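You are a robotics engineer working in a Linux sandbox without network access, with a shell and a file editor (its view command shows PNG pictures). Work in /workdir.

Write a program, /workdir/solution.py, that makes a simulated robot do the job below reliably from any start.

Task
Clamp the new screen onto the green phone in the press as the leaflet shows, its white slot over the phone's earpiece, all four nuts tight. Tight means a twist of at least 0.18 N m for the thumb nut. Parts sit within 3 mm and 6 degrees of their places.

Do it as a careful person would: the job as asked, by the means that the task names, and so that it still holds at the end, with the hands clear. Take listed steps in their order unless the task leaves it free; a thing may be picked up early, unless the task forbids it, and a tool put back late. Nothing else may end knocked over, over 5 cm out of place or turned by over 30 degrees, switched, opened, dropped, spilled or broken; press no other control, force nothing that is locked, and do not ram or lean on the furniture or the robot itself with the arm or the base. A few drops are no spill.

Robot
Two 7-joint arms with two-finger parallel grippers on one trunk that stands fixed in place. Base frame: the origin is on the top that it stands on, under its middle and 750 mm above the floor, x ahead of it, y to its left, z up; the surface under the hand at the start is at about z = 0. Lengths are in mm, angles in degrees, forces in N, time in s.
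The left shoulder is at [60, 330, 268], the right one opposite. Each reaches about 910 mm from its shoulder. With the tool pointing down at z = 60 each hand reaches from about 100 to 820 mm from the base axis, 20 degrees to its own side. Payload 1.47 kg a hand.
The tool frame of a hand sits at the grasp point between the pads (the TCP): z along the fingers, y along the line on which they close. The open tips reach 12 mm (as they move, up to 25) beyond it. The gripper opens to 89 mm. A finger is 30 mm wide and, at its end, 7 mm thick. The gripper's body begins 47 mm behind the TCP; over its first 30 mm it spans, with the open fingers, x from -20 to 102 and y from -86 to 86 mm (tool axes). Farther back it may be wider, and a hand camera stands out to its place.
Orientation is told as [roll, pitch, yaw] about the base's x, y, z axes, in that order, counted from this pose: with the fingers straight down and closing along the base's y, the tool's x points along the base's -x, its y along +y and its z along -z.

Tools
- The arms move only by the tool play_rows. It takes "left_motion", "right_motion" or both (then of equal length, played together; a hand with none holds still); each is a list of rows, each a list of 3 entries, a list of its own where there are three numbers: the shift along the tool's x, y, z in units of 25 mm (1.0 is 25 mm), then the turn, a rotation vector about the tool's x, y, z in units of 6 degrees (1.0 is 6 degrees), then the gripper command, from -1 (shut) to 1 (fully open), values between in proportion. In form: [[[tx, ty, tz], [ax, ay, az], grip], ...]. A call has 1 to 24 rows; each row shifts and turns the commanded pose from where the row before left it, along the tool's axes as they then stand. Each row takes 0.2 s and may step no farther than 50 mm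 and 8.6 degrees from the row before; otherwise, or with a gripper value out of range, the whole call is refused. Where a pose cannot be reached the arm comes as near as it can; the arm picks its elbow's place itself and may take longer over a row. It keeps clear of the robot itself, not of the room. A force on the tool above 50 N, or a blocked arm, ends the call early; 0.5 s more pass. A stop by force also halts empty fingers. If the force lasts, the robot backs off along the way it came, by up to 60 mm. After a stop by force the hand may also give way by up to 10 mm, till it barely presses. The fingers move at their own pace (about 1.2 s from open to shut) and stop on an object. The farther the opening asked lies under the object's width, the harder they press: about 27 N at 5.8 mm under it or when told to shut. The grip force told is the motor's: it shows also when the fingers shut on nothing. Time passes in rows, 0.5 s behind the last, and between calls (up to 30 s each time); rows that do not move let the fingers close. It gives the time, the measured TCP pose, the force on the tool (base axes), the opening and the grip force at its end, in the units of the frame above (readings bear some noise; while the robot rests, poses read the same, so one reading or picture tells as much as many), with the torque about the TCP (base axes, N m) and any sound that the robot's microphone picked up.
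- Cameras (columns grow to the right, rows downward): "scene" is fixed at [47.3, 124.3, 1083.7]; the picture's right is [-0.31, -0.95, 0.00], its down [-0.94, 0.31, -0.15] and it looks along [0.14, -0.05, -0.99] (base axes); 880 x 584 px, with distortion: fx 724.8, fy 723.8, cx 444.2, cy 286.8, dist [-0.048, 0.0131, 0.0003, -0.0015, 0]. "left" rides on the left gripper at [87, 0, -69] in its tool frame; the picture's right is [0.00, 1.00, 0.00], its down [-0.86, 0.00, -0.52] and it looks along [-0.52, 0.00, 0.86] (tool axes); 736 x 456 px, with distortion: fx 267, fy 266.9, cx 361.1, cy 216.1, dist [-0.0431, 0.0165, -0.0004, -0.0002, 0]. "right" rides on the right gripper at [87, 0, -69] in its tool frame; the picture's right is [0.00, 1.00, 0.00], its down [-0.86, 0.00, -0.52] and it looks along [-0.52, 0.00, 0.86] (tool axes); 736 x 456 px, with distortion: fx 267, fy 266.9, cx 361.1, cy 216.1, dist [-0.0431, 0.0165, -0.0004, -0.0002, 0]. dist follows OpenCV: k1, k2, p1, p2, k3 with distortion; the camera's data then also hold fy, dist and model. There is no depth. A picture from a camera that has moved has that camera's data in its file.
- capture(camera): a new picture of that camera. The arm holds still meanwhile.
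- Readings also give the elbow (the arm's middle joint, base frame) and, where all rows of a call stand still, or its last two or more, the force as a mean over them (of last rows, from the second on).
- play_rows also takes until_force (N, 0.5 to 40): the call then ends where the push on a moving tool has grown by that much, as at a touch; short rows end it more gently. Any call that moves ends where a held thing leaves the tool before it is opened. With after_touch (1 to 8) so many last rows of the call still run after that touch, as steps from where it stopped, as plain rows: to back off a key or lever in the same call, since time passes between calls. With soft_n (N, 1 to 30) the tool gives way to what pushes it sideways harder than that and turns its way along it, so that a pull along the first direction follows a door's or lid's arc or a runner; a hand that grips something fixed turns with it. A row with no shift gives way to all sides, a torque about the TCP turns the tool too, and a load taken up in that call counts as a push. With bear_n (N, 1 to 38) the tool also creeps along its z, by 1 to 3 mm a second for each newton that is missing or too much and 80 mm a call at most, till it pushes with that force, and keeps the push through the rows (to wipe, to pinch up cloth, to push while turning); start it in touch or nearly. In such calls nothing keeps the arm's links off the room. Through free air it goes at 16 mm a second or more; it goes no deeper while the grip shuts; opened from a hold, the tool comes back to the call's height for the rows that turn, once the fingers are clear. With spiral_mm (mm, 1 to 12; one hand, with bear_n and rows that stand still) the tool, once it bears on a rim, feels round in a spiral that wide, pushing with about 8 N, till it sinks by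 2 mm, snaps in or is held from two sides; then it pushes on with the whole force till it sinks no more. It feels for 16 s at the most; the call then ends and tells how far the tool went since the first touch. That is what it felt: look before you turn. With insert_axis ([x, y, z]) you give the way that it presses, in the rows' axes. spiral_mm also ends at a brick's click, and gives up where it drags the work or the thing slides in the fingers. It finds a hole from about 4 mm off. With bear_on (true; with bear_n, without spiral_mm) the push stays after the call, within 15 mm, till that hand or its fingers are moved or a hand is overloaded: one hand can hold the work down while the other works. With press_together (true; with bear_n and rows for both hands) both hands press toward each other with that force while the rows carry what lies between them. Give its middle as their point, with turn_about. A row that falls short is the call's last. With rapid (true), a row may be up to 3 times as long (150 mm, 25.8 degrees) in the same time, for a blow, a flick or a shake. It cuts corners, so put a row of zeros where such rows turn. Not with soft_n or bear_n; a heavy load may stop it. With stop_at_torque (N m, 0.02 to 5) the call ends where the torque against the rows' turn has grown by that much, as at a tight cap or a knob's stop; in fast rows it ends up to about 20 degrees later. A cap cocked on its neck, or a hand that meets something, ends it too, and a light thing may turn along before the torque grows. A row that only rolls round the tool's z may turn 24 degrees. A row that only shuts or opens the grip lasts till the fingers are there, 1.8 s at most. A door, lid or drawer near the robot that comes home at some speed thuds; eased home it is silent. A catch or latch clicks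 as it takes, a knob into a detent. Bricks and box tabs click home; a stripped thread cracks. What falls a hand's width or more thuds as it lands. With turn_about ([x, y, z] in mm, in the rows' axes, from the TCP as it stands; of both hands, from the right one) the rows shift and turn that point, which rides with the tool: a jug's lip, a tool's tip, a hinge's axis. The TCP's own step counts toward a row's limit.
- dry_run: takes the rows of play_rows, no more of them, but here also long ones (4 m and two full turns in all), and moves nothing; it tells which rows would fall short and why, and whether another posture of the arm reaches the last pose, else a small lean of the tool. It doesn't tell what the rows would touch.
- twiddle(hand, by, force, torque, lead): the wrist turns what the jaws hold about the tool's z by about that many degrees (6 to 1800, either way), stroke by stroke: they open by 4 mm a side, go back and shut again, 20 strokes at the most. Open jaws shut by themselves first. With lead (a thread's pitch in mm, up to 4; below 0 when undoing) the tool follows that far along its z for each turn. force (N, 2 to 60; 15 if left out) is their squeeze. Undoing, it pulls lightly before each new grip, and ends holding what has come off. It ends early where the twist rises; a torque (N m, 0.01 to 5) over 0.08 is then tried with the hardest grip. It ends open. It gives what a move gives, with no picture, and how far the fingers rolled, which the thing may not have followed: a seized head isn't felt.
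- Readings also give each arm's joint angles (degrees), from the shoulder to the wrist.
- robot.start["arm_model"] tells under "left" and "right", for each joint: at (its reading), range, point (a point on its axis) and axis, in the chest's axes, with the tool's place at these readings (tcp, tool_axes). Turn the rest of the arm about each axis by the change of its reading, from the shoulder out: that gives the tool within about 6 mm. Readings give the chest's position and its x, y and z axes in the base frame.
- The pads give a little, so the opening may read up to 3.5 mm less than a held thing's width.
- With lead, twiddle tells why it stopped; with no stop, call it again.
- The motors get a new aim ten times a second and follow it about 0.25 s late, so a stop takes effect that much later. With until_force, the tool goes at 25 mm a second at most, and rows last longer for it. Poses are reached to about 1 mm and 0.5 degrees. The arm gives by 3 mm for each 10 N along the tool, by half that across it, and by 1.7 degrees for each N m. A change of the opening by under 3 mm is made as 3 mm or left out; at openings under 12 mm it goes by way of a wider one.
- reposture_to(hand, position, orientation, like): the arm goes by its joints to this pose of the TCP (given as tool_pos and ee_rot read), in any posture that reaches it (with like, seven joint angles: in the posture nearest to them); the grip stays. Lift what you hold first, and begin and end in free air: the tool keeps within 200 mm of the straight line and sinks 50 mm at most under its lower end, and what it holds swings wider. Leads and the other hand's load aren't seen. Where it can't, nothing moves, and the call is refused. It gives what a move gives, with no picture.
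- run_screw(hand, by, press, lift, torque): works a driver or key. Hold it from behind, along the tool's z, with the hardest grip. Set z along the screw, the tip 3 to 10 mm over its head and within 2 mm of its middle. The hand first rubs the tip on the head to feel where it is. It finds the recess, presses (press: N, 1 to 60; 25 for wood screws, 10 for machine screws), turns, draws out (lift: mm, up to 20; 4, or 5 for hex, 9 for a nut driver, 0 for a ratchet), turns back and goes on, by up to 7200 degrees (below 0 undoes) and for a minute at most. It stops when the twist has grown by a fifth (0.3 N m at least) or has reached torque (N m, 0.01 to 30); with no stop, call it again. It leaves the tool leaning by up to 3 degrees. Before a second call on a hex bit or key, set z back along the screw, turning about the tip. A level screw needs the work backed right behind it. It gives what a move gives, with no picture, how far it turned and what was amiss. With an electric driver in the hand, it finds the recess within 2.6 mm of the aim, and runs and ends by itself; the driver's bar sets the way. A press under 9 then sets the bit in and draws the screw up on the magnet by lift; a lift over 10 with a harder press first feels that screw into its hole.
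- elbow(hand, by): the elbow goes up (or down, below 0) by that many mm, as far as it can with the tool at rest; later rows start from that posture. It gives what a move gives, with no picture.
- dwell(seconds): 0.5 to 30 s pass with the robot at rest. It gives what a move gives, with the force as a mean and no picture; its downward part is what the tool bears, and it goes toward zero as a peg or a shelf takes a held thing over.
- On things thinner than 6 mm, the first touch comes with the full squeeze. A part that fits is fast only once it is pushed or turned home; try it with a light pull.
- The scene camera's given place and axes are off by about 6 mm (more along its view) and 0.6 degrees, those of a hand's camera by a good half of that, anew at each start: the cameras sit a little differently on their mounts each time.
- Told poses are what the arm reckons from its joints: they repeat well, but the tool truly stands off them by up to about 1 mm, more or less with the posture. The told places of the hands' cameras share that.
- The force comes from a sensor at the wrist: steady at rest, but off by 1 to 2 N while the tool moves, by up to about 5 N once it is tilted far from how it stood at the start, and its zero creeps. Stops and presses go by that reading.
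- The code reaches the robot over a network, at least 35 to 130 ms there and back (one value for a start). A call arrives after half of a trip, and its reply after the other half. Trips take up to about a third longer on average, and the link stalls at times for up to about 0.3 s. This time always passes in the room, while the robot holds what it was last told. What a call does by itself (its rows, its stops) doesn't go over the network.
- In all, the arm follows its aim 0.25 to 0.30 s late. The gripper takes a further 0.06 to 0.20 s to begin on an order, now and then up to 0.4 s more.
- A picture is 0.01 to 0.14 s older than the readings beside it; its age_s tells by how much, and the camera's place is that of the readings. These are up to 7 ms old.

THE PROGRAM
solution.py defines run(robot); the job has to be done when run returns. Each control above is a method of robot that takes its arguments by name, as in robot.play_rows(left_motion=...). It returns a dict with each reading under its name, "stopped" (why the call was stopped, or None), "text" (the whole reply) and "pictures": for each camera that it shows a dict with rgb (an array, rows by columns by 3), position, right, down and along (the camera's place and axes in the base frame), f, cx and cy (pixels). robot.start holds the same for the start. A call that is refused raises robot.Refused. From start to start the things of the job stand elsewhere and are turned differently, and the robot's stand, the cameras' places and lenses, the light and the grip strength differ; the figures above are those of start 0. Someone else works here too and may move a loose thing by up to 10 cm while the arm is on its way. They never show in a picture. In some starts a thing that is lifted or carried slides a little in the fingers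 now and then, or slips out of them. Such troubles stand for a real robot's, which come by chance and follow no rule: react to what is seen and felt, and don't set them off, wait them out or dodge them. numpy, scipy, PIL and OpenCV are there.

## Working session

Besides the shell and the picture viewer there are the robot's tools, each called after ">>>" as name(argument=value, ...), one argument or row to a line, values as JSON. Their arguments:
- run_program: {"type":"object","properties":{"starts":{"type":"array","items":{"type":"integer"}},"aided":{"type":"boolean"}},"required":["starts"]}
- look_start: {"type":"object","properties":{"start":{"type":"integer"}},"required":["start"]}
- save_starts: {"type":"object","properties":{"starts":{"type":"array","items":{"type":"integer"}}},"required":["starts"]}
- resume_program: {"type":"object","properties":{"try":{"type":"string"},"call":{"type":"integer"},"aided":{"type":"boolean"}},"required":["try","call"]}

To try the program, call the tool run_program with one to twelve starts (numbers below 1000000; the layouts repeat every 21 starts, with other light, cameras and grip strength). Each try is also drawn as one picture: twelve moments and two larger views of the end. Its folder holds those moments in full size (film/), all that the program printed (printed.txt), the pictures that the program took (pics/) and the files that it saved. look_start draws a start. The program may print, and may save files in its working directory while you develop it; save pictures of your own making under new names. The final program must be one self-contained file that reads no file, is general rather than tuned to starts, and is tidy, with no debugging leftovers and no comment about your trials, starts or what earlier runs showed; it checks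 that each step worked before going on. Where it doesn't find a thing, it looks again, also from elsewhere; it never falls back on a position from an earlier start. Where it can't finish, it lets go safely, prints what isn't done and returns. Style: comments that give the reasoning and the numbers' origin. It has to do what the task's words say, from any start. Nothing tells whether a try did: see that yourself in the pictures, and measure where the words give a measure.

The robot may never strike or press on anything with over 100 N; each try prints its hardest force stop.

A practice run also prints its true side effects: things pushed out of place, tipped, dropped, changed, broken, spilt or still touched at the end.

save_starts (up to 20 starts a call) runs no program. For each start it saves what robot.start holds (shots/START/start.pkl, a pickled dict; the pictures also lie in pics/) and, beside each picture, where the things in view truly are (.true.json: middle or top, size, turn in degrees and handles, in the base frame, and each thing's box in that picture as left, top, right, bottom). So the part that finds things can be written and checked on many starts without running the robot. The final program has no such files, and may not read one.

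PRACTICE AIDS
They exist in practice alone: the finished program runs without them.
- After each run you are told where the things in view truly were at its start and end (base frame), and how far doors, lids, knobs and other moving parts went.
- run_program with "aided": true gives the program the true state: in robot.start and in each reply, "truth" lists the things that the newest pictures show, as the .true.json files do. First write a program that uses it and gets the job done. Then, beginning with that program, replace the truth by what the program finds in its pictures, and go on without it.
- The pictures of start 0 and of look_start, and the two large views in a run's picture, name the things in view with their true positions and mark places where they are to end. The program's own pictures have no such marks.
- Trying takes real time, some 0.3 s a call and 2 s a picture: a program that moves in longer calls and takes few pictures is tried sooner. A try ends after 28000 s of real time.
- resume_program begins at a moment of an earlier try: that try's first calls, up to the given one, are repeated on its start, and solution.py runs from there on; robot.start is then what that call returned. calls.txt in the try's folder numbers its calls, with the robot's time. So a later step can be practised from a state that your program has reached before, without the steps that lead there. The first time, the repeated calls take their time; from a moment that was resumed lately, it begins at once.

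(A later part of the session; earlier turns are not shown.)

View /tmp/v.png

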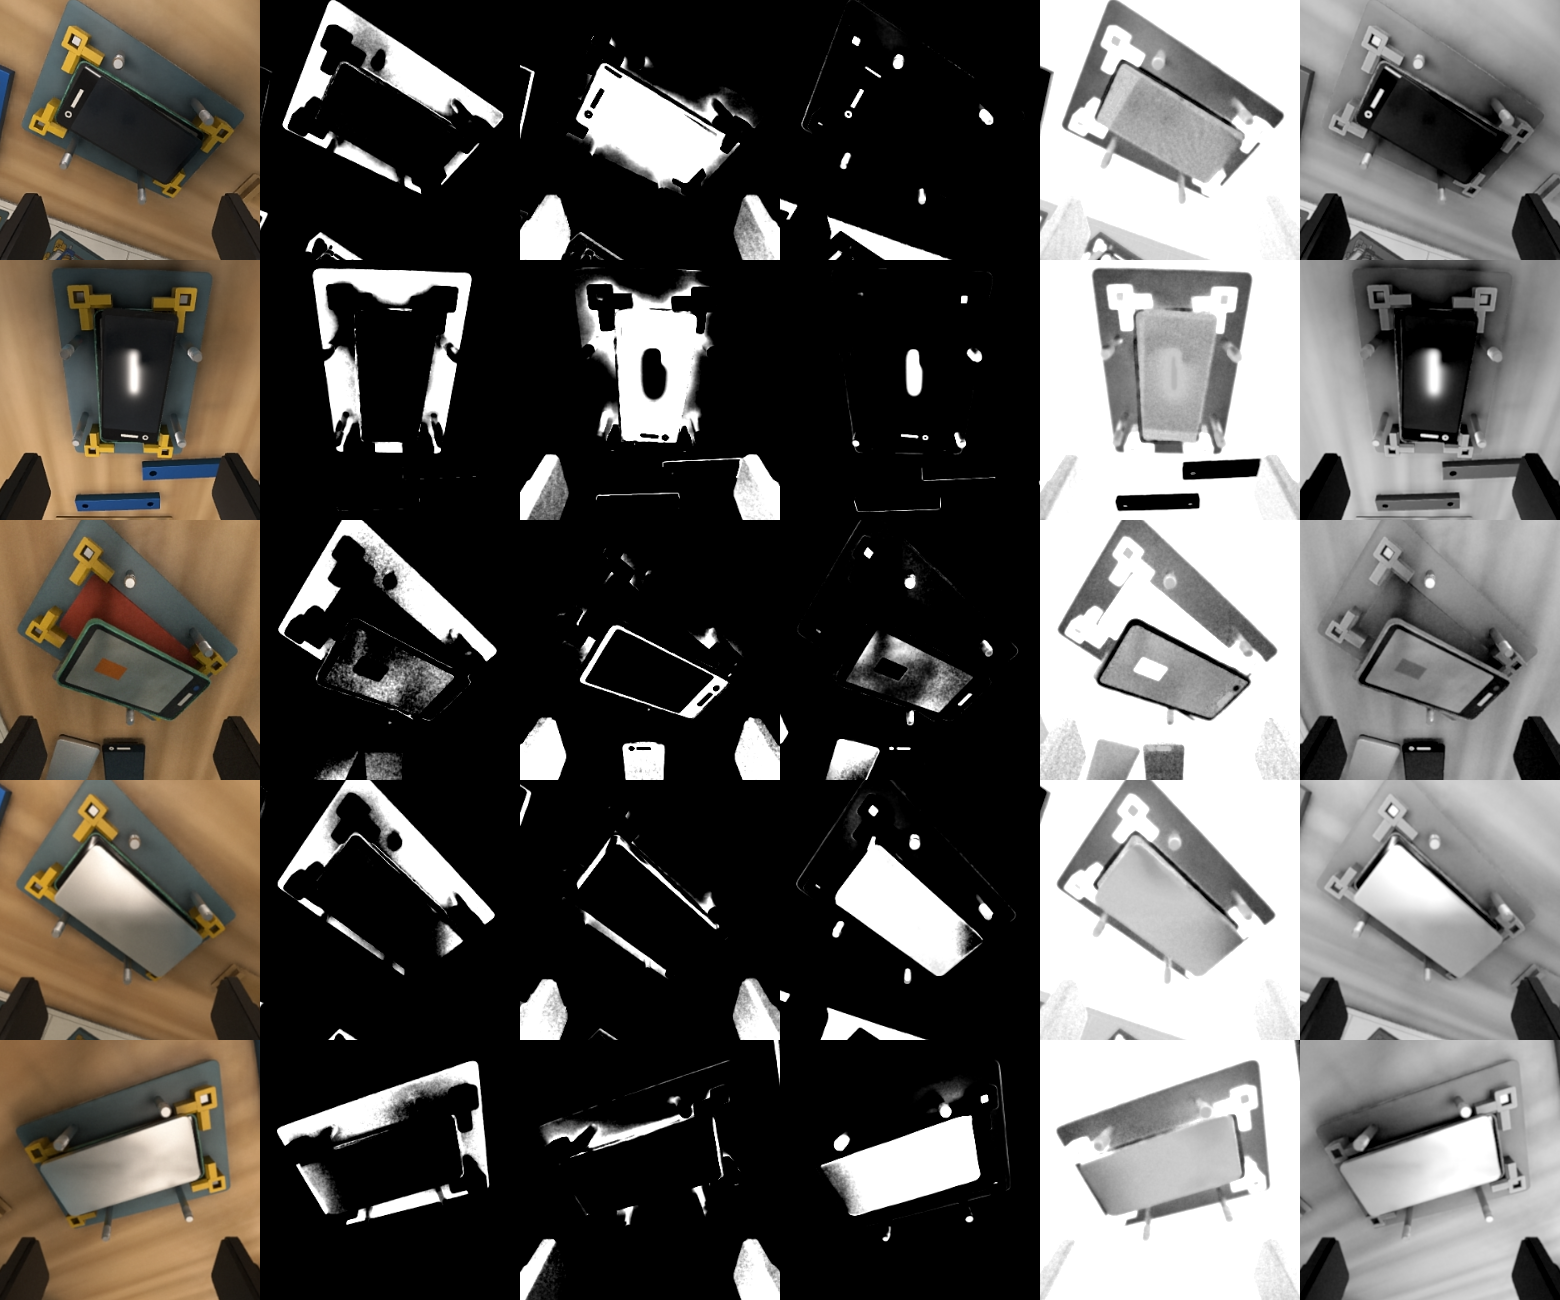

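```bash
cd /workdir; wc -l src/*.py; ls dev; cat dev/t41.py
```

```text
   138 src/a_geometry.py
   184 src/b_shapes.py
   248 src/c_vision.py
   342 src/d_finding.py
   177 src/e_room.py
   292 src/f_arms.py
   280 src/g_plans.py
   276 src/h_bench.py
    94 src/i_planner.py
   206 src/j_errand.py
   226 src/k_job.py
  2463 total
build.sh
cal.pkl
calls.py
core0.py
e1.py
e10.py
e11.py
e12.py
e13.py
e14.py
e2.py
e3.py
e4.py
e5.py
e6.py
e7.py
e8.py
e9.py
e_scr.py
e_stub.py
found.pkl
lib.py
mk.sh
mlib.py
mount0.pkl
nt.sh
pics.py
replay.py
resume.py
sheet.py
stat.py
sub.py
sum.sh
t1.py
t10.py
t11.py
t12.py
t13.py
t14.py
t2.py
t20.py
t21.py
t22.py
t23.py
t24.py
t25.py
t26.py
t27.py
t28.py
t29.py
t3.py
t30.py
t31.py
t32.py
t33.py
t34.py
t35.py
t36.py
t37.py
t38.py
t39.py
t4.py
t40.py
t41.py
t5.py
t6.py
t7.py
t8.py
t9.py
tail.py
tr.py
why.py
zoom.py
# t41.py RUN:snap ... : redo the look that follows that snapshot and draw the best fit
from replay import *
import time
ims=[]
for spec in sys.argv[1:]:
    run,n=spec.split(':');n=int(n);off=min(pickle.load(open(f'/workdir/runs/{run}/snaps.pkl','rb')))
    b,view,R=bench_at(run,n);V=[view(i) for i in range(n-off+1,min(n-off+16,len(R.log)+1)) if R.log[i-1][0]=='capture'][:3];part=b.lost[-1];t=time.time()
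    S=b.sightings(part.kind,V,np.repeat(place_of(part.pose)[:2],2)+(-170,170,-170,170),5)
    print(spec,part.kind,*['%.2f %s %.0f y%.0f'%(g,apply(p,(0,0,HEIGHT[part.kind]/2)).round(),lean_of(p),yaw_of(p)) for g,p in S[:3]],'%.0fs'%(time.time()-t),sep=' | ')
    for v in V[:2]:
        if S:
            s=Sight(v,SHAPES[part.kind],S[0][1],b.others());im=draw(v,[apply(S[0][1],s.points if len(s.points) else np.zeros((1,3)))],3,pad=25,size=380)
            ims.append(np.pad(im,((0,380-im.shape[0]),(0,380-im.shape[1]),(0,0))))
while len(ims)%4: ims.append(ims[0]*0)
cv2.imwrite('/tmp/v.png',np.vstack([np.hstack(ims[i:i+4]) for i in range(0,len(ims),4)])[...,::-1])
```

```bash
cd /workdir; cat src/a_*.py src/b_*.py src/c_*.py
```

```text
"""Builds up the phone press as its leaflet shows: corner stops, pad, phone, screen, plate, bars, washers
and nuts, and then tightens the nuts crosswise.

The hands' cameras survey the table and are calibrated on the parts themselves. Each part is measured
again from close by, carried by whichever arm reaches both it and its seat (or else by way of the table),
set in by feel, and checked in a picture. A part that was moved or has slipped is searched for, and
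turned back on its feet if need be.
"""
import collections
import contextlib
import functools
import itertools
import re

import cv2
import numpy as np
from scipy import ndimage
from scipy.spatial import ConvexHull
from scipy.spatial.transform import Rotation


# --------------------------------------------------------------------------------------
# Poses: 4 x 4 matrices, in mm; angles are in degrees throughout.
# --------------------------------------------------------------------------------------

def frame(position=(0, 0, 0), axes=None):
    pose = np.eye(4)
    pose[:3, 3] = position
    if axes is not None:
        pose[:3, :3] = axes
    return pose


def shift(x=0.0, y=0.0, z=0.0):
    return frame((x, y, z))


def twist(motion):
    """A pose from six numbers: a shift and a rotation vector."""
    return frame(motion[:3], cv2.Rodrigues(np.radians(np.array(motion[3:], float)))[0])


def untwist(pose):
    return np.r_[pose[:3, 3], Rotation.from_matrix(pose[:3, :3]).as_rotvec(degrees=True)]


def turn(x=0.0, y=0.0, z=0.0):
    return twist((0, 0, 0, x, y, z))


def upright(x, y, yaw=0.0, z=0.0):
    return twist((x, y, z, 0, 0, yaw))


def inverse(pose):
    return np.linalg.inv(pose)


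def nudged(pose, motion):
    """The pose shifted along the base's axes, and turned about them where it stands."""
    step = twist(motion)
    return frame(place_of(pose) + place_of(step), step[:3, :3] @ pose[:3, :3])


def tilt_up(way):
    """The least turn that makes a direction point straight up."""
    axis = np.cross(way, (0, 0, 1))
    angle = np.degrees(np.arctan2(norm(axis), way[2]))
    return turn(*angle * unit(axis)) if norm(axis) > 1e-6 else turn(x=angle)


def apply(pose, points):
    return np.asarray(points, float) @ pose[:3, :3].T + pose[:3, 3]


def place_of(pose):
    return pose[:3, 3]


def yaw_of(pose):
    return np.degrees(np.arctan2(pose[1, 0], pose[0, 0]))


def lean_of(pose):
    """How far a pose's z axis is from the vertical, up or down."""
    return np.degrees(np.arccos(min(1.0, abs(pose[2, 2]))))


def wrap(angle, period=360.0):
    return (angle + period / 2) % period - period / 2


def norm(vectors):
    return np.linalg.norm(vectors, axis=-1)


def unit(vectors):
    return vectors / np.maximum(norm(vectors), 1e-9)[..., None]


def apart(a, b):
    """The distance and the angle between two poses."""
    step = untwist(inverse(a) @ b)
    return norm(step[:3]), norm(step[3:])


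def blend(a, b, share):
    return a @ twist(share * untwist(inverse(a) @ b))


def raised(pose, by):
    return shift(z=by) @ pose


def at_least(pose, z):
    return raised(pose, max(z - pose[2, 3], 0))


def backed(tool, by):
    """A tool's pose drawn back along its fingers."""
    return tool @ shift(z=-by)


def ramp(value, zero, one):
    """A soft threshold: 0 at `zero` and beyond, 1 at `one` and beyond."""
    return np.clip((value - zero) / (one - zero), 0, 1)


# The tool with its fingers straight down, from which the robot counts its orientation.
DOWN = turn(y=180)


def tool_pose(position, roll_pitch_yaw):
    return frame(position, Rotation.from_euler('xyz', roll_pitch_yaw, degrees=True).as_matrix()) @ DOWN


def roll_pitch_yaw(pose):
    return Rotation.from_matrix((pose @ DOWN)[:3, :3]).as_euler('xyz', degrees=True)


# --------------------------------------------------------------------------------------
# Shapes. All sizes were measured in close pictures of the kit and of the hand.
# --------------------------------------------------------------------------------------

def oblong(length, width, radius=0.0, at=(0, 0)):
    """The outline of a rectangle with rounded corners, anticlockwise."""
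    points = []
    for k, (sx, sy) in enumerate(((1, 1), (-1, 1), (-1, -1), (1, -1))):
        for angle in np.radians(90 * k + np.linspace(0, 90, 4 if radius else 1)):
            points.append((sx * (length / 2 - radius) + radius * np.cos(angle),
                           sy * (width / 2 - radius) + radius * np.sin(angle)))
    return np.array(points) + at


def disc(diameter, at=(0, 0), sides=24):
    """A polygon whose sides, where edges are sampled, touch the circle."""
    angles = np.arange(sides) * 2 * np.pi / sides
    return diameter / 2 / np.cos(np.pi / sides) * np.c_[np.cos(angles), np.sin(angles)] + at


def at_height(outline, z):
    return np.c_[outline, np.full(len(outline), float(z))]


def prism(outline, low, high):
    return np.r_[at_height(outline, low), at_height(outline, high)]


class Shape:
    """Convex solids, which hide and obstruct, and samples of the edges that pictures show.

    An edge sample is a point, the edge's direction, the normals of the two faces that meet
    there, and 1 if the edge is sharp or 0 if it shows only as an outline.
    """

    def __init__(self, spacing=4.0):
        self.spacing = spacing
        self.corners, self.planes = [], []
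        self.edges = np.zeros((0, 13))

    def solid(self, corners):
        self.corners.append(corners)
        self.planes.append(np.unique(ConvexHull(corners).equations.round(6), axis=0))
        return self

    def edge(self, a, b, normal1, normal2, sharp=1):
        # Long edges are sampled more thinly, so that short ones keep their say in a fit.
        count = int(np.clip(round(norm(b - a) / self.spacing), 1, 14))
        points = a + (b - a) * ((np.arange(count) + 0.5) / count)[:, None]
        rest = np.r_[unit(b - a), normal1, normal2, sharp]
        self.edges = np.r_[self.edges, np.c_[points, np.tile(rest, (count, 1))]]

    def walls(self, *levels):
        """The edges of an upright body that is given as (outline, z) from its foot up."""
        rings = [at_height(outline, z) for outline, z in levels]
        count = len(rings[0])
        sides = [unit(np.cross(np.roll(a, -1, 0) - a, b - a)) for a, b in zip(rings, rings[1:])]
        faces = [np.tile((0, 0, -1), (count, 1))] + sides + [np.tile((0, 0, 1), (count, 1))]
        for k, ring in enumerate(rings):
            for i in range(count):
                j = (i + 1) % count
                if faces[k][i] @ faces[k + 1][i] < 0.99:
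                    self.edge(ring[i], ring[j], faces[k][i], faces[k + 1][i])
                if k and ring[0, 2] - rings[k - 1][0, 2] > 3:
                    self.edge(rings[k - 1][j], ring[j], faces[k][i], faces[k][j],
                              faces[k][i] @ faces[k][j] < 0.5)
        return self

    def body(self, *levels):
        return self.solid(np.concatenate([at_height(*level) for level in levels])).walls(*levels)

    def block(self, outline, low, high):
        return self.body((outline, low), (outline, high))

    def mark(self, outline, z, facing=1):
        """The rim of a hole or of a patch on a face that looks up (or down)."""
        rim = at_height(outline, z)
        for a, b in zip(rim, np.roll(rim, -1, 0)):
            self.edge(a, b, (0, 0, facing), (0, 0, facing))
        return self

    def hides(self, eye, points):
        """Which of the points lie in or behind a solid, seen from `eye` (all in own axes)."""
        hidden = np.zeros(len(points), bool)
        for planes in self.planes:
            # Shrunk by 0.3 mm, so that a solid doesn't hide the edges on its own faces.
            start = planes[:, :3] @ eye + planes[:, 3] + 0.3
            rate = (points - eye) @ planes[:, :3].T
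            rate[abs(rate) < 1e-9] = 1e-9
            enter = np.where(rate < 0, -start / rate, 0).max(1)
            leave = np.where(rate > 0, -start / rate, 1).min(1)
            hidden |= np.maximum(enter, 0) < np.minimum(leave, 1)
        return hidden


BASE_TOP, PEG_TOP, STUD_TOP = 14.0, 27.0, 64.0
CORNERS = ((1, 1), (-1, 1), (-1, -1), (1, -1))
PEGS = np.array(CORNERS) * (75.5, 40.5)
STUDS = np.array(CORNERS) * (40.0, 48.0)


def press_shape():
    shape = Shape().block(oblong(190, 130, 6), 0, BASE_TOP)
    for peg, stud in zip(PEGS, STUDS):
        shape.body((oblong(8, 8, at=peg), BASE_TOP), (oblong(8, 8, at=peg), PEG_TOP - 2),
                   (oblong(6, 6, at=peg), PEG_TOP))
        shape.body((disc(7.5, stud, 12), BASE_TOP), (disc(7.5, stud, 12), STUD_TOP - 2),
                   (disc(6, stud, 12), STUD_TOP))
    return shape


def stop_shape():
    """A square socket at the origin; its arms reach along -x and -y and are chamfered inside."""
    def outline(inner):
        return np.array([(8, 8), (-8, 8), (-8, 1), (-24, 1), (-24, inner), (inner, inner),
                         (inner, -24), (1, -24), (1, -8), (8, -8)], float)
    shape = Shape(2.5).walls((outline(-8), 0), (outline(-8), 16.6), (outline(-5.6), 19))
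    for block in (oblong(16, 16), oblong(25, 9, at=(-11.5, -3.5)), oblong(9, 25, at=(-3.5, -11.5))):
        shape.solid(np.r_[prism(block, 0, 16.6), at_height(np.where(block == -8, -5.6, block), 19)])
    return shape.mark(oblong(8.4, 8.4), 19).mark(oblong(8.4, 8.4), 0, -1)


def holed(shape, diameter, height, places=((0, 0),)):
    for at in places:
        shape.mark(disc(diameter, at, 16), height).mark(disc(diameter, at, 16), 0, -1)
    return shape


PANEL, BATTERY = oblong(104, 54, at=(-7.7, 0)), oblong(24, 14, at=(-31.7, 0))
EARPIECE, SLOT = oblong(5, 18, at=(57.7, 0)), oblong(3.2, 18, at=(57.8, 0))
SHAPES = {
    'press': press_shape(),
    'stop': stop_shape(),
    'pad': Shape().block(oblong(132, 62, 6), 0, 6),
    'phone': Shape().block(oblong(134, 64, 7), 0, 8).mark(PANEL, 6.5).mark(BATTERY, 6.5).mark(EARPIECE, 6.5),
    'screen': Shape().block(oblong(131, 61, 6), 0, 2).mark(SLOT, 2),
    'plate': Shape().block(oblong(132, 62, 6.5), 0, 10),
    'bar': holed(Shape().block(oblong(124, 24), 0, 12), 10, 12, ((48, 0), (-48, 0))),
    'washer': holed(Shape().block(disc(20), 0, 4), 9, 4),
    'nut': holed(Shape().block(disc(16), 0, 6).block(disc(28), 6, 16), 8.8, 16),
}

HEIGHT = {kind: max(corners[:, 2].max() for corners in shape.corners) for kind, shape in SHAPES.items()}


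def lowest_point(kind, pose):
    return apply(pose, np.concatenate(SHAPES[kind].corners))[:, 2].min()


def lying(kind, up):
    """A part's pose on the table with that direction of its own pointing up, its middle over the origin."""
    corners = apply(tilt_up(up), np.concatenate(SHAPES[kind].corners))
    return shift(*-corners.mean(0)[:2], -corners[:, 2].min()) @ tilt_up(up)


OPEN = 89.0


def tip_reach(opening):
    """How far the tips stand beyond the TCP: the fingers swing on links of 55 mm."""
    return np.sqrt(55 ** 2 - ((opening - 17.9) / 2) ** 2) - 29.6


def finger_sections(opening):
    """A finger's sections from its tip up, as (half width, inner y, outer y, z) at both ends."""
    y, z = opening / 2, tip_reach(opening)
    return (((15, y, y + 7.5, z), (15, y, y + 7.5, z - 7)),
            ((15, y, y + 14, z - 7), (15, y, y + 17, z - 42)),
            ((19, y, y + 17, z - 42), (19, y, y + 36, z - 62)),
            ((19, y, y + 36, z - 62), (19, min(y, 20), y + 42, -77)))


@functools.lru_cache(maxsize=None)
def hand_shape(opening, margin=1.5):
    """What of the hand its own camera sees, grown by a margin, in the tool frame."""
    shape = Shape().solid(prism(oblong(66 + 2 * margin, 120), -140, margin - 47))
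    for side in (1, -1):
        for section in finger_sections(opening):
            shape.solid(np.array([(sx * (half + margin), side * y, z + grow * margin)
                                  for (half, inner, outer, z), grow in zip(section, (1, -1))
                                  for sx in (1, -1) for y in (inner - margin, outer + margin)]))
    return shape


# --------------------------------------------------------------------------------------
# Pictures, and fitting shapes to their edges.
# --------------------------------------------------------------------------------------

# A hand's camera in the tool frame, as the robot's readings give it.
CAMERA = frame((87, 0, -70), np.array([(0, 1, 0), (-0.8560, 0, -0.5170), (-0.5170, 0, 0.8560)]).T)


class Mount:
    """What is learnt of a hand's camera: how it sits, how the arm stands off, how it sees the wood."""

    def __init__(self):
        self.camera, self.arm = np.eye(4), np.eye(4)
        self.known = False
        self.wood = None


class View:
    """A picture of a hand's camera."""

    def __init__(self, picture, mount, opening):
        self.rgb = picture['rgb']
        axes = np.array([picture['right'], picture['down'], picture['along']]).T
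        self.told = frame(picture['position'], Rotation.from_matrix(axes).as_matrix())
        self.mount, self.opening = mount, opening
        self.focal = np.array([picture['f'], picture.get('fy', picture['f'])])
        self.centre = np.array([picture['cx'], picture['cy']])
        self.distortion = picture.get('dist', (0, 0, 0, 0, 0))
        # Blur mixes light, not pixel values: only in linear light does an edge stay in its place.
        self.light = cv2.GaussianBlur((self.rgb.astype(np.float32) / 255) ** 2.2, (0, 0), 0.6)
        self.cache = {}

    @property
    def pose(self):
        return self.mount.arm @ self.told @ self.mount.camera

    @property
    def tool(self):
        return self.mount.arm @ self.told @ inverse(CAMERA)

    @property
    def hand(self):
        """The hand as a thing that hides others; widely, while the camera's place on it is unsure."""
        return hand_shape(round(self.opening), 1.5 if self.mount.known else 6.0), self.tool

    def pixels(self, points, camera=None):
        """Where points of the base frame show; those behind the camera fall far outside."""
        camera = self.pose if camera is None else camera
        seen = (points - camera[:3, 3]) @ camera[:3, :3]
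        depth = np.maximum(seen[..., 2], 1e-3)
        x, y = seen[..., 0] / depth, seen[..., 1] / depth
        k1, k2, p1, p2, k3 = self.distortion
        r = np.minimum(x * x + y * y, 4.0)
        radial = 1 + r * (k1 + r * (k2 + r * k3))
        bent = np.stack([x * radial + 2 * p1 * x * y + p2 * (r + 2 * x * x),
                         y * radial + p1 * (r + 2 * y * y) + 2 * p2 * x * y], -1)
        return np.clip(self.centre + self.focal * bent, -1e4, 1e4)

    def within(self, pixels, margin=4):
        size = np.array(self.rgb.shape[1::-1])
        return ((pixels > margin) & (pixels < size - 1 - margin)).all(-1)

    def cover(self, things):
        """A picture that is 1 where the things, each a (shape, pose), stand."""
        mask = np.zeros(self.rgb.shape[:2], np.uint8)
        camera = self.pose
        for shape, pose in things:
            for corners in shape.corners:
                # Filled with points, as the lens bends long edges and parts may lie behind it.
                pairs = corners[:, None] + (corners - corners[:, None]) * np.linspace(0, 0.5, 5)[:, None, None, None]
                points = apply(pose, (pairs if len(corners) <= 8 else corners).reshape(-1, 3))
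                points = points[(points - place_of(camera)) @ camera[:3, 2] > 10]
                if len(points):
                    fill(mask, self.pixels(points, camera))
        return mask

    @property
    def open_view(self):
        """1 where the picture isn't taken up by the hand."""
        if self.cache.get('known') != self.mount.known:
            self.cache.update(known=self.mount.known, open=1 - self.cover([self.hand]).astype(np.float32))
        return self.cache['open']

    @property
    def tints(self):
        """Red over green, blue over green and brightness, as logarithms: shade changes only the last."""
        red, green, blue = cv2.split(np.log(self.light + 0.004))
        return np.dstack([red - green, blue - green, (red + green + blue) / 3])

    def colour(self, name):
        """How much each pixel looks like that stuff, from 0 to 1."""
        if name not in self.cache:
            self.cache.update(colours(*cv2.split(self.tints - self.mount.wood)))
        return self.cache[name]

    def seek_colour(self, kind, press):
        """Makes the colour 'sought' that of a kind, the stricter one where the view shows the press."""
        plain = self.colour(COLOUR[kind])
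        self.cache['sought'] = np.where(self.cover(press) > 0, self.cache.get(kind, plain), plain)


def colours(red, blue, bright):
    """Sorts tints that are taken relative to the table's wood, which undoes a camera's colour cast.

    As (red, blue) the stuffs lie at: yellow plastic and brass (0, -1.4), the pad (1.5, 0), the bars
    (-2, 1.9), the press (-0.85, 0.8), and all that is white, grey or black (-0.45, 0.6). The
    thresholds run about midway between them. Brass that glares drifts to (-0.55, 0), and the wood's
    grain runs out to (0.18, -0.32).
    """
    grain = np.clip((0.18 * red - 0.32 * blue) / 0.135, -0.3, 1)
    wood = ramp(np.hypot(red - 0.18 * grain, blue + 0.32 * grain), 0.32, 0.18)
    # Light and dark are judged against the wood nearby, since the lighting is uneven.
    bright = bright - cv2.blur(wood * bright, (101, 101)) / (cv2.blur(wood, (101, 101)) + 0.05)
    grey = ramp(np.hypot(red + 0.55, blue - 0.7), 0.6, 0.4)
    teal = grey * ramp(red, -0.55, -0.7) * ramp(bright, -2.0, -1.4)
    orange = ramp(red, 0.35, 0.55) * ramp(red, 1.3, 1.1) * ramp(blue, 0.0, -0.2)
    neutral, dark = grey * ramp(red, -0.8, -0.62), ramp(bright, -1.0, -1.6)
    found = {
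        'wood': wood,
        'yellow': ramp(-blue - 1.2 * np.clip(red, -0.55, 0), 0.42, 0.75) * ramp(red, 0.9, 0.6),
        'red': ramp(red, 0.8, 1.15) * ramp(blue, -0.6, -0.35),
        'blue': ramp(blue, 1.1, 1.45),
        'teal': teal,
        'orange': orange,
        'dark': grey * dark,
        'light': grey * ramp(bright, -1.5, -0.9),
        'white': grey * ramp(red, -0.7, -0.55) * ramp(bright, -0.5, 0.2),
        'grey': np.maximum(grey, orange),
        # On the press, the grey parts have to be told from its base and from each other. Glass may glare.
        'phone': np.maximum(neutral, orange),
        'screen': neutral * (1 + dark) / 2,
        'plate': neutral * (1 - dark),
    }
    return {name: share.astype(np.float32) for name, share in found.items()}


def fill(mask, pixels):
    cv2.fillConvexPoly(mask, cv2.convexHull((16 * pixels).round().astype(np.int32)), 1, shift=4)


def sample(image, pixels, outside=0.0, smooth=cv2.INTER_LINEAR):
    """The image's values at an array of pixel places of two dimensions."""
    return cv2.remap(image, pixels.astype(np.float32), None, smooth,
                     borderMode=cv2.BORDER_CONSTANT, borderValue=(outside,) * 4)


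def hidden_by(things, eye, points):
    hidden = np.zeros(len(points), bool)
    for shape, pose in things:
        back = inverse(pose)
        hidden |= shape.hides(apply(back, eye), apply(back, points))
    return hidden


class Sight:
    """The edges of one shape that one view shows, and where the picture has them. With `behind`,
    only those that this thing would hide if it were there."""

    def __init__(self, view, shape, pose, others=(), behind=None):
        self.view = view
        eye = place_of(view.pose)
        own_eye = apply(inverse(pose), eye)
        edges = shape.edges
        toward = unit(own_eye - edges[:, :3])
        facing1, facing2 = (toward * edges[:, 6:9]).sum(1), (toward * edges[:, 9:12]).sum(1)
        shows = ((facing1 > 0) != (facing2 > 0)) | ((edges[:, 12] > 0) & (np.maximum(facing1, facing2) > 0))
        edges = edges[shows]
        points = apply(pose, edges[:, :3])
        clear = ~shape.hides(own_eye, edges[:, :3]) | (edges[:, 6:9] == edges[:, 9:12]).all(1)
        total = clear.sum()
        clear &= view.within(view.pixels(points)) & ~hidden_by([view.hand, *others], eye, points)
        self.share = clear.sum() / max(total, 1)
        if behind:
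            clear &= hidden_by([behind], eye, points)
        self.points, self.ways = edges[clear, :3], edges[clear, 3:6]
        self.weight = np.zeros(len(self.points))

    def seek(self, pose, camera, reach):
        """Finds each sample's edge in the picture, at most `reach` pixels across from it."""
        view = self.view
        pixels = view.pixels(apply(pose, self.points), camera)
        along = unit(view.pixels(apply(pose, self.points + 0.1 * self.ways), camera) - pixels)
        self.across = along[:, ::-1] * (-1, 1)
        steps = np.arange(-reach - 1, reach + 1.01, 0.5)
        lines = pixels[:, None] + self.across[:, None] * steps[:, None]
        profile = sum(sample(view.light, lines + k * along[:, None], smooth=cv2.INTER_CUBIC) for k in (-1, 0, 1)) / 3
        # The step in the light, relative to the light there: about 1 for a plain edge.
        slope = norm(profile[:, 2:] - profile[:, :-2]) * 4 / (abs(profile.mean((1, 2)))[:, None] + 0.006) ** 0.75
        before, here, after, steps = slope[:, :-2], slope[:, 1:-1], slope[:, 2:], steps[2:-2]
        merit = np.where((here >= before) & (here > after), here * np.exp(-(steps / reach) ** 2), 0)
        best = np.arange(len(merit)), merit.argmax(1)
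        bend = np.minimum(before[best] - 2 * here[best] + after[best], -1e-6)
        offset = steps[best[1]] + 0.25 * (before[best] - after[best]) / bend
        strength = np.where(merit[best] > 0, here[best], 0)
        self.weight = np.where(strength > 0.3, np.minimum(strength / 1.5, 1), 0)
        self.found = pixels + self.across * np.clip(offset, -reach, reach)[:, None]

    def misses(self, pose, camera):
        return ((self.view.pixels(apply(pose, self.points), camera) - self.found) * self.across).sum(1)


def adjust(sights, poses, spread, reaches):
    """Finds the numbers x for which the shapes' edges lie best on the pictures' edges.

    poses(x) gives a (shape's pose, camera's pose) for each sight. `spread` is how far each
    number is expected to be from zero; zero holds it. The search narrows through `reaches`.
    """
    spread = np.array(spread, float)
    x, free = np.zeros(len(spread)), np.flatnonzero(spread)
    used = [k for k, sight in enumerate(sights) if len(sight.points)]

    def misses(x):
        pairs = poses(x)
        return np.concatenate([sights[k].misses(*pairs[k]) for k in used])

    for reach in reaches if used else ():
        pairs = poses(x)
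        for k in used:
            sights[k].seek(*pairs[k], reach)
        trust = np.concatenate([sights[k].weight for k in used]) ** 2
        miss = misses(x)
        slopes = np.array([(misses(x + 0.01 * np.eye(len(x))[i]) - miss) / 0.01 for i in free]).T
        step = np.zeros(len(free))
        for _ in range(5):
            # Cauchy weights shed the samples that found another edge. A sample counts as good to a
            # pixel only, because neighbouring samples share their errors.
            weight = trust / (1 + ((miss + slopes @ step) / (reach / 4)) ** 2)
            prior = spread[free] ** -2.0
            step = -np.linalg.solve(slopes.T @ (slopes * weight[:, None]) + np.diag(prior),
                                    slopes.T @ (weight * miss) + prior * x[free])
        x[free] += step
    return x


def hits(sights, pose):
    """For each sample of the edges in view, whether the picture has it within a pixel of its place."""
    found = []
    for sight in sights:
        if len(sight.points):
            sight.seek(pose, None, 2.0)
            found.extend((sight.weight > 0) & (abs(sight.misses(pose, None)) < 0.9))
    return found


def agreement(sights, pose):
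    return np.mean(hits(sights, pose) or 0.0)
```

```bash
cd /workdir; cat src/d_*.py
```

```text
# --------------------------------------------------------------------------------------
# Finding parts: colour gives places, silhouettes give the rough pose, edges the fine one.
# --------------------------------------------------------------------------------------

COLOUR = {'press': 'teal', 'stop': 'yellow', 'pad': 'red', 'phone': 'grey', 'screen': 'grey',
          'plate': 'grey', 'bar': 'blue', 'washer': 'white', 'nut': 'yellow'}
# The screen lies on a stand and the washers on a rail, unless they have fallen; all else lies on the table.
LEVELS = {'screen': (12.0, 0.0), 'washer': (10.0, 0.0)}
# The part of the table that the arms reach, as (x from, x to, y from, y to).
TABLE = (-40.0, 740.0, -680.0, 780.0)


def grid(box, step, z=0.0):
    x, y = np.meshgrid(np.arange(box[0], box[1], step), np.arange(box[2], box[3], step), indexing='ij')
    return np.dstack([x, y, np.full(x.shape, z)])


def learn_wood(mount, views):
    """Most of the table in front of the robot is bare, so the median tint there is the wood's."""
    points = grid((0, 470, -450, 550), 10)
    tints = []
    for view in views:
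        pixels = view.pixels(points)
        tints.append(sample(view.tints, pixels)[sample(view.open_view, pixels) > 0.99])
    mount.wood = np.median(np.concatenate(tints), 0).astype(np.float32)


def top_view(views, names, box, step, z, masks=()):
    """The colours at the height z as seen from above. Near and steep views count most; glare, the
    arms and all that is far off that height show elsewhere in each view and are outvoted."""
    points = grid(box, step, z)
    total, sums = 1e-12, dict.fromkeys(names, 0.0)
    for view in views:
        pixels, ray = view.pixels(points), place_of(view.pose) - points
        weight = sample(view.open_view * (1 - view.cover(masks)), pixels) * (ray[..., 2] / norm(ray)) ** 2 / norm(ray) ** 2
        total = total + weight
        for name in names:
            sums[name] = sums[name] + weight * sample(view.colour(name), pixels)
    return {name: (sums[name] / total).astype(np.float32) for name in names}


def spots(image, wood, box, step, size, count, rim=6.0):
    """The best places, as (merit, x, y, yaw), for a patch of that size with wood round it.

    The size is a length and a width, or a diameter.
    """
    half = int((np.hypot(*np.resize(size, 2)) / 2 + rim) / step) + 2
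    x, y = np.mgrid[-half:half + 1, -half:half + 1] * step
    yaws = range(0, 180, 5) if len(size) == 2 else (0,)
    merits = []
    for yaw in np.radians(yaws):
        along, across = x * np.cos(yaw) + y * np.sin(yaw), y * np.cos(yaw) - x * np.sin(yaw)
        out = (np.maximum(abs(along) - size[0] / 2, abs(across) - size[1] / 2) if len(size) == 2
               else np.hypot(x, y) - size[0] / 2)
        inside, around = out < -1, (out > 1.5) & (out < 1.5 + rim)
        # Other things round it count half as much against it as its own colour does.
        merits.append(cv2.filter2D(image, -1, inside / inside.sum())
                      - cv2.filter2D((image + 1 - wood) / 2, -1, around / around.sum()))
    best, which = np.max(merits, 0), np.argmax(merits, 0)
    peaks = np.argwhere((best == ndimage.maximum_filter(best, int(1.5 * min(size) / step))) & (best > 0.25))
    found = [(best[i, j], box[0] + i * step, box[2] + j * step, yaws[which[i, j]]) for i, j in peaks]
    return sorted(found, reverse=True)[:count]


class Silhouette:
    """Tells for many poses of a part how well its outline covers its colour in one view."""

    def __init__(self, view, kind, colour, pose, others=(), room=20.0):
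        self.view, self.camera, self.shape = view, view.pose, SHAPES[kind]
        self.corners = np.concatenate(self.shape.corners)
        self.cuts = np.cumsum([len(corners) for corners in self.shape.corners])[:-1]
        near = apply(pose, self.corners)[:, None] + room * np.r_[np.eye(3), -np.eye(3)]
        pixels = view.pixels(near).reshape(-1, 2)
        self.origin, far = pixels.min(0).clip(-300, 1000), pixels.max(0).clip(-300, 1000)
        # Some 100 pixels across are enough for a rough pose, and keep the search quick.
        self.step = max(0.7, (far - self.origin).max() / 110)
        patch = self.origin + grid((0, far[1] - self.origin[1] + 1, 0, far[0] - self.origin[0] + 1),
                                   self.step)[..., 1::-1]
        shown = view.open_view * (1 - view.cover(others)) if others else view.open_view
        self.shown = sample(shown, patch)
        self.votes = self.shown * (2 * sample(view.colour(colour), patch) - 1)
        self.area = max(self.mask(pose).sum(), 1)

    def mask(self, pose):
        mask = np.zeros(self.votes.shape, np.uint8)
        pixels = (self.view.pixels(apply(pose, self.corners), self.camera) - self.origin) / self.step
        for piece in np.split(pixels, self.cuts):
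            fill(mask, piece)
        return mask

    def merit(self, pose):
        return self.votes[self.mask(pose) > 0].sum() / self.area

    def match(self, pose):
        """The share of the part's colour inside its outline less that just outside: 1 at best."""
        mask = self.mask(pose)
        around = cv2.dilate(mask, np.ones((7, 7), np.uint8)) > cv2.dilate(mask, np.ones((3, 3), np.uint8))
        inside, outside = (self.votes[where].sum() / max(self.shown[where].sum(), 1) for where in (mask > 0, around))
        return (inside - outside) / 2


def climb(merit, pose, steps, halvings=3):
    """Improves a pose by trying the given steps (each a twist, in its own axes) to and fro."""
    best, steps = merit(pose), np.array(steps, float)
    for _ in range(halvings):
        for _ in range(8):
            before = best
            for step in np.r_[steps, -steps]:
                value = merit(pose @ twist(step))
                if value > best:
                    best, pose = value, pose @ twist(step)
            if best == before:
                break
        steps = steps / 2
    return best, pose


def best_views(views, pose, count=4):
    """The views that show a place nearest and most from above."""
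    point = place_of(pose)
    showing = [view for view in views if sample(view.open_view, view.pixels(point)[None, None])[0, 0] > 0.5]
    return sorted(showing, key=lambda view: norm(place_of(view.pose) - point))[:count]


def fit_edges(kind, pose, views, others=(), spread=(3, 3, 0, 0, 0, 4), reaches=(3, 2, 1.5, 1.5)):
    """The pose near the given one that the edges ask for, and how well they agree with it."""
    sights = [Sight(view, SHAPES[kind], pose, others) for view in views]
    pose = nudged(pose, adjust(sights, lambda x: [(nudged(pose, x), None)] * len(sights), spread, reaches))
    return pose, agreement(sights, pose)


def fit_facing(kind, pose, views, others=(), spread=(3, 3, 0, 0, 0, 4)):
    """Like fit_edges, but also tells a pose from its twin, which takes a fitted pose."""
    pose, edges = fit_edges(kind, pose, views, others, spread)
    return fit_edges(kind, pose @ TWINS[kind], views, others, spread) if heading(kind, pose, views) < 0 else (pose, edges)


def fit_hopping(kind, pose, views, others, spread, hops):
    """Like fit_facing, for a rough pose that a neighbour of the same colour may have drawn aside. The fit would
    then settle on the wrong ones of a part's parallel edges, so it starts anew from 5 mm to each side."""
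    best = fit_facing(kind, pose, views, others, spread)
    for _ in range(hops):
        if best[1] < 0.7:
            best = max(best, *(fit_facing(kind, shift(*hop) @ best[0], views, others, spread) for hop in 5 * unit(disc(1, sides=6))),
                       key=lambda fit: fit[1])
    return best


def credit(kind, pose, views, others):
    """How far a fit's agreement is to be believed, from 0 to 1. Not at all if the part would be all but
    hidden, if its face looks wrong, or if edges show that it would hide: the bare phone has the screen's outline."""
    own = [Sight(view, SHAPES[kind], pose, others) for view in views]
    through = [hit for k, (shape, place) in enumerate(others) if apart(place, pose)[0] < 200 for hit in hits(
        [Sight(view, shape, place, others[:k] + others[k + 1:], (SHAPES[kind], pose)) for view in views], place)]
    face = face_match(kind, pose, views) if COLOUR[kind] == 'grey' else 1
    # A few hidden edges may happen to run along the part's own.
    showing = sum(through) / (len(through) + 5 + sum(len(sight.points) for sight in own) / 6)
    return ramp(max((sight.share for sight in own), default=0), 0.2, 0.45) * ramp(showing, 0.55, 0.3) * ramp(face, 0.1, 0.4)


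def fit_lying(kind, pose, views, others=(), any_yaw=False):
    """Fits a part that lies level near `pose`; gives its pose and a grade from 0 to 1."""
    views = best_views(views, pose)
    if not views:
        return pose, 0.0
    outlines = [Silhouette(view, kind, COLOUR[kind], pose, others) for view in views]

    def merit(pose):
        return sum(outline.merit(pose) for outline in outlines)

    middle = shift(-5, -5) if kind == 'stop' else np.eye(4)
    seeds = [pose]
    if any_yaw and kind == 'stop':
        seeds = sorted((pose @ turn(z=yaw) @ inverse(middle) for yaw in range(0, 360, 20)), key=merit)[-4:]
    steps = [(3, 0, 0, 0, 0, 0), (0, 3, 0, 0, 0, 0)]
    if kind not in ('nut', 'washer'):
        steps.append((0, 0, 0, 0, 0, 10 if kind == 'stop' else 3))
    pose = max((climb(merit, seed, steps) for seed in seeds), key=lambda pair: pair[0])[1]
    # Until the cameras are calibrated, their pictures disagree by more than edges can bridge.
    if views[0].mount.known:
        pose, edges = fit_facing(kind, pose, views, others)
    else:
        pose, edges = pose @ TWINS[kind] if heading(kind, pose, views) < 0 else pose, 1.0
    colour = np.mean([outline.match(pose) for outline in outlines])
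    return pose, max(colour, 0) ** 2 * edges


def patch_means(views, image, pose, outline, z):
    """The mean of image(view) over the middle of an oblong on a part, for each view that shows it."""
    spread = np.linspace(0.2, 0.8, 5)
    low, high = outline.min(0), outline.max(0)
    points = apply(pose, at_height(low + (high - low) * list(itertools.product(spread, spread)), z))
    means = []
    for view in views:
        pixels = view.pixels(points)[None]
        shown = sample(view.open_view, pixels)
        means.append((sample(image(view), pixels) * shown).sum() / shown.sum() if shown.mean() > 0.6 else np.nan)
    return np.array(means)


def face_match(kind, pose, views):
    """How much the upper face looks like that kind's, from 0 to 1."""
    def share(name, outline, pick=np.median):
        means = patch_means(views, lambda view: view.colour(name), pose, outline, HEIGHT[kind])
        return pick(means[means >= 0]) if (means >= 0).any() else 0.0

    if kind == 'phone':
        return max(share('orange', BATTERY), share('dark', oblong(4, 50, at=(49.5, 0)))) * share('light', PANEL)
    if kind == 'plate':
        return min(share('light', oblong(16, 50, at=(x, 0))) for x in (-56, -32, 0, 32, 56)) ** 2
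    # Glass glares in some views, but not in all.
    return share('dark', oblong(100, 50), max)


def strip_mark(kind, pose, views):
    """The phone's earpiece and the screen's slot are pale strips on black at the part's +x end. This is
    by how much such a strip stands out from both of its sides, as a logarithm of the light."""
    middle, *sides = (np.log(0.004 + patch_means(views, lambda view: view.light[..., 1].copy(), pose,
                                                 oblong(1.5, 18, at=(x, 0)), HEIGHT[kind]))
                      for x in (57.8, 52.0, 63.0))
    rise = middle - np.maximum(*sides)
    return max([0.0, *rise[rise == rise]])


def chamfer_mark(kind, pose, views):
    """How well the inner edges of a stop's arms lie in their places, from 0 to 10. The chamfer
    shifts them by a mm or two, which only close views show."""
    marks = []
    for view in (view for view in views if norm(place_of(view.pose) - place_of(pose)) < 330):
        fitted = fit_edges(kind, pose, [view], (), (1, 1, 0, 0, 0, 1.5))[0]
        sight = Sight(view, SHAPES[kind], fitted)
        if len(sight.points):
            sight.seek(fitted, None, 2.5)
            inner = (sight.points[:, :2] < -5).all(1) & (abs(sight.ways[:, 2]) < 0.5) & (sight.weight > 0)
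            marks.extend((np.exp(-(sight.misses(fitted, None) / 0.7) ** 2) * sight.weight)[inner])
    return 10 * sum(marks) / (len(marks) + 5)


# Wrong ways round in which a part has the same outline: end for end, or a stop on its head.
TWINS = {'phone': turn(z=180), 'screen': turn(z=180), 'stop': shift(z=HEIGHT['stop']) @ turn(z=90) @ turn(x=180)}


def heading(kind, pose, views):
    """About 3 if the views show the part in this pose, about -3 if in its twin, and 0 if they don't tell."""
    mark = chamfer_mark if kind == 'stop' else strip_mark
    return mark(kind, pose, views) - mark(kind, pose @ TWINS[kind], views) if kind in TWINS else 0.0


SIZES = {'teal': (190, 130), 'red': (132, 62), 'grey': (132, 62), 'blue': (124, 24), 'yellow': (27,), 'white': (20,)}


def candidates(kinds, views, box=TABLE, others=(), step=2.0):
    """All places in the box that look like one of these kinds, as (grade, kind, pose), best first."""
    names = {COLOUR[kind] for kind in kinds}
    top = top_view(views, names | {'wood'}, box, step, 9.0)
    found = []
    for name in names:
        for _, x, y, yaw in spots(top[name], top['wood'], box, step, SIZES[name], 12 if len(SIZES[name]) == 1 else 6):
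            rivals = []
            for kind, level in ((kind, level) for kind in COLOUR if COLOUR[kind] == name for level in LEVELS.get(kind, (0,))):
                pose, grade = fit_lying(kind, upright(x, y, yaw, level), views, others, True)
                if name == 'grey':
                    grade *= face_match(kind, pose, best_views(views, pose))
                rivals.append((grade, kind, pose))
            found.append(max(rivals, key=lambda rival: rival[0]))
    return sorted((entry for entry in found if entry[1] in kinds), key=lambda entry: -entry[0])


def choose(found, wanted, standing=(), least=0.15):
    """The best candidates, as many of each kind as `wanted` says, and none on another or on a standing thing."""
    chosen = []
    for grade, kind, pose in sorted(found, key=lambda entry: entry[1] != 'press'):
        above = place_of(pose)[None] * (1, 1, 0)
        if (grade > least and sum(kind == taken for taken, _ in chosen) < wanted[kind] and not hidden_by(
                [*standing, *((SHAPES[k], p) for k, p in chosen)], above[0] + (0, 0, 500), above + (0, 0, 0.5)).any()):
            chosen.append((kind, pose))
    return chosen


# The directions, in a part's own axes, that can point up once it has tumbled and come to rest: the faces of
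# its hull that have its weight over them. The other parts are too flat to stay on anything but a face.
RESTS = {'nut': ((0, 0, 1), (0, 0, -1), (1, 0, 0), (1, 0, 1)),
         'stop': ((0, 0, 1), (0, 0, -1), (1, 0, 0), (0, 1, 0), (-1, 0, 0), (0, -1, 0), (1, 1, 0), (-16, 7, 0), (7, -16, 0))}


def fit_fallen(kind, places, views, others, alike):
    """Fits a part that may have fallen, as (grade, pose): it lies at one of the places in any attitude, or
    is propped up near them. `alike` are those of the other things that have its colour."""
    views = best_views(views, places[0])
    outlines = [Silhouette(view, kind, 'sought', places[0], alike, 30) for view in views]

    def merit(pose):
        return sum(outline.merit(pose) for outline in outlines)

    rough, steps = [], np.diag((3, 3, 3, 8, 8, 8) if kind in RESTS else (3, 3, 3, 6, 3, 3))
    for place, rest in itertools.product(places, (lying(kind, up) for up in RESTS.get(kind, [(0, 0, 1)]))):
        def merit_at(place, rest=rest):
            return merit(place @ rest)
        seeds = sorted((place @ turn(z=yaw) for yaw in range(0, 360, 20)), key=merit_at)[-4:]
        value, seed = max((climb(merit_at, seed, steps[[0, 1, 5]]) for seed in seeds), key=lambda pair: pair[0])
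        rough.append((value, seed @ rest))
    fits, corners = [], np.concatenate(SHAPES[kind].corners)
    for rank, (_, pose) in enumerate(sorted(rough, key=lambda pair: -pair[0])[:6]):
        level, level_edges = fit_hopping(kind, pose, views, others, (3, 3, 0, 0, 0, 4), 2 * (rank == 0))
        free, free_edges = fit_hopping(kind, climb(merit, pose, steps)[1], views, others, (3, 3, 3, 6, 6, 4), 2 * (rank == 0))
        # With all six numbers free a fit is less sure, so it has to be clearly different and better.
        same = abs(apply(free, corners) - apply(level, corners))[:, 2].max() < 2.5
        fits += [(level_edges, level), (0.9 * free_edges * (not same), free)]
    return max(((edges * credit(kind, pose, views, others), pose) for edges, pose in sorted(fits, key=lambda fit: -fit[0])[:4]),
               key=lambda fit: fit[0])


def calibrate(mounts, views, things, reaches):
    """Fits the cameras' mounts and the places of things, each a (kind, pose), to all views at once.

    The spreads are those of the robot's description: a camera sits some mm and a third of a
    degree off its told place, more along its view, and an arm stands off by up to a millimetre.
    Pictures can't tell an arm's height from its camera's place along the view, so that is taken as told.
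    """
    sights = [(k, Sight(view, SHAPES[kind], pose)) for k, (kind, pose) in enumerate(things)
              for view in views if view.within(view.pixels(place_of(pose)))]
    sights = [(k, sight) for k, sight in sights if sight.share > 0.6]
    first = 9 * len(mounts)

    def state(x):
        return ({mount: (mount.arm @ shift(*x[9 * i + 6:9 * i + 9]), mount.camera @ twist(x[9 * i:9 * i + 6]))
                 for i, mount in enumerate(mounts)},
                [pose @ upright(*x[first + 3 * k:first + 3 * k + 3]) for k, (_, pose) in enumerate(things)])

    def poses(x):
        fitted, places = state(x)
        cameras = {view: fitted[view.mount][0] @ view.told @ fitted[view.mount][1] for view in views}
        return [(places[k], cameras[sight.view]) for k, sight in sights]

    spread = [4, 4, 7, 0.5, 0.5, 0.5, 0.7, 0.7, 0] * len(mounts) + [5, 5, 5] * len(things)
    fitted, places = state(adjust([sight for _, sight in sights], poses, spread, reaches))
    for mount in mounts:
        mount.arm, mount.camera = fitted[mount]
        mount.known = True
    return [(kind, pose) for (kind, _), pose in zip(things, places)]
```

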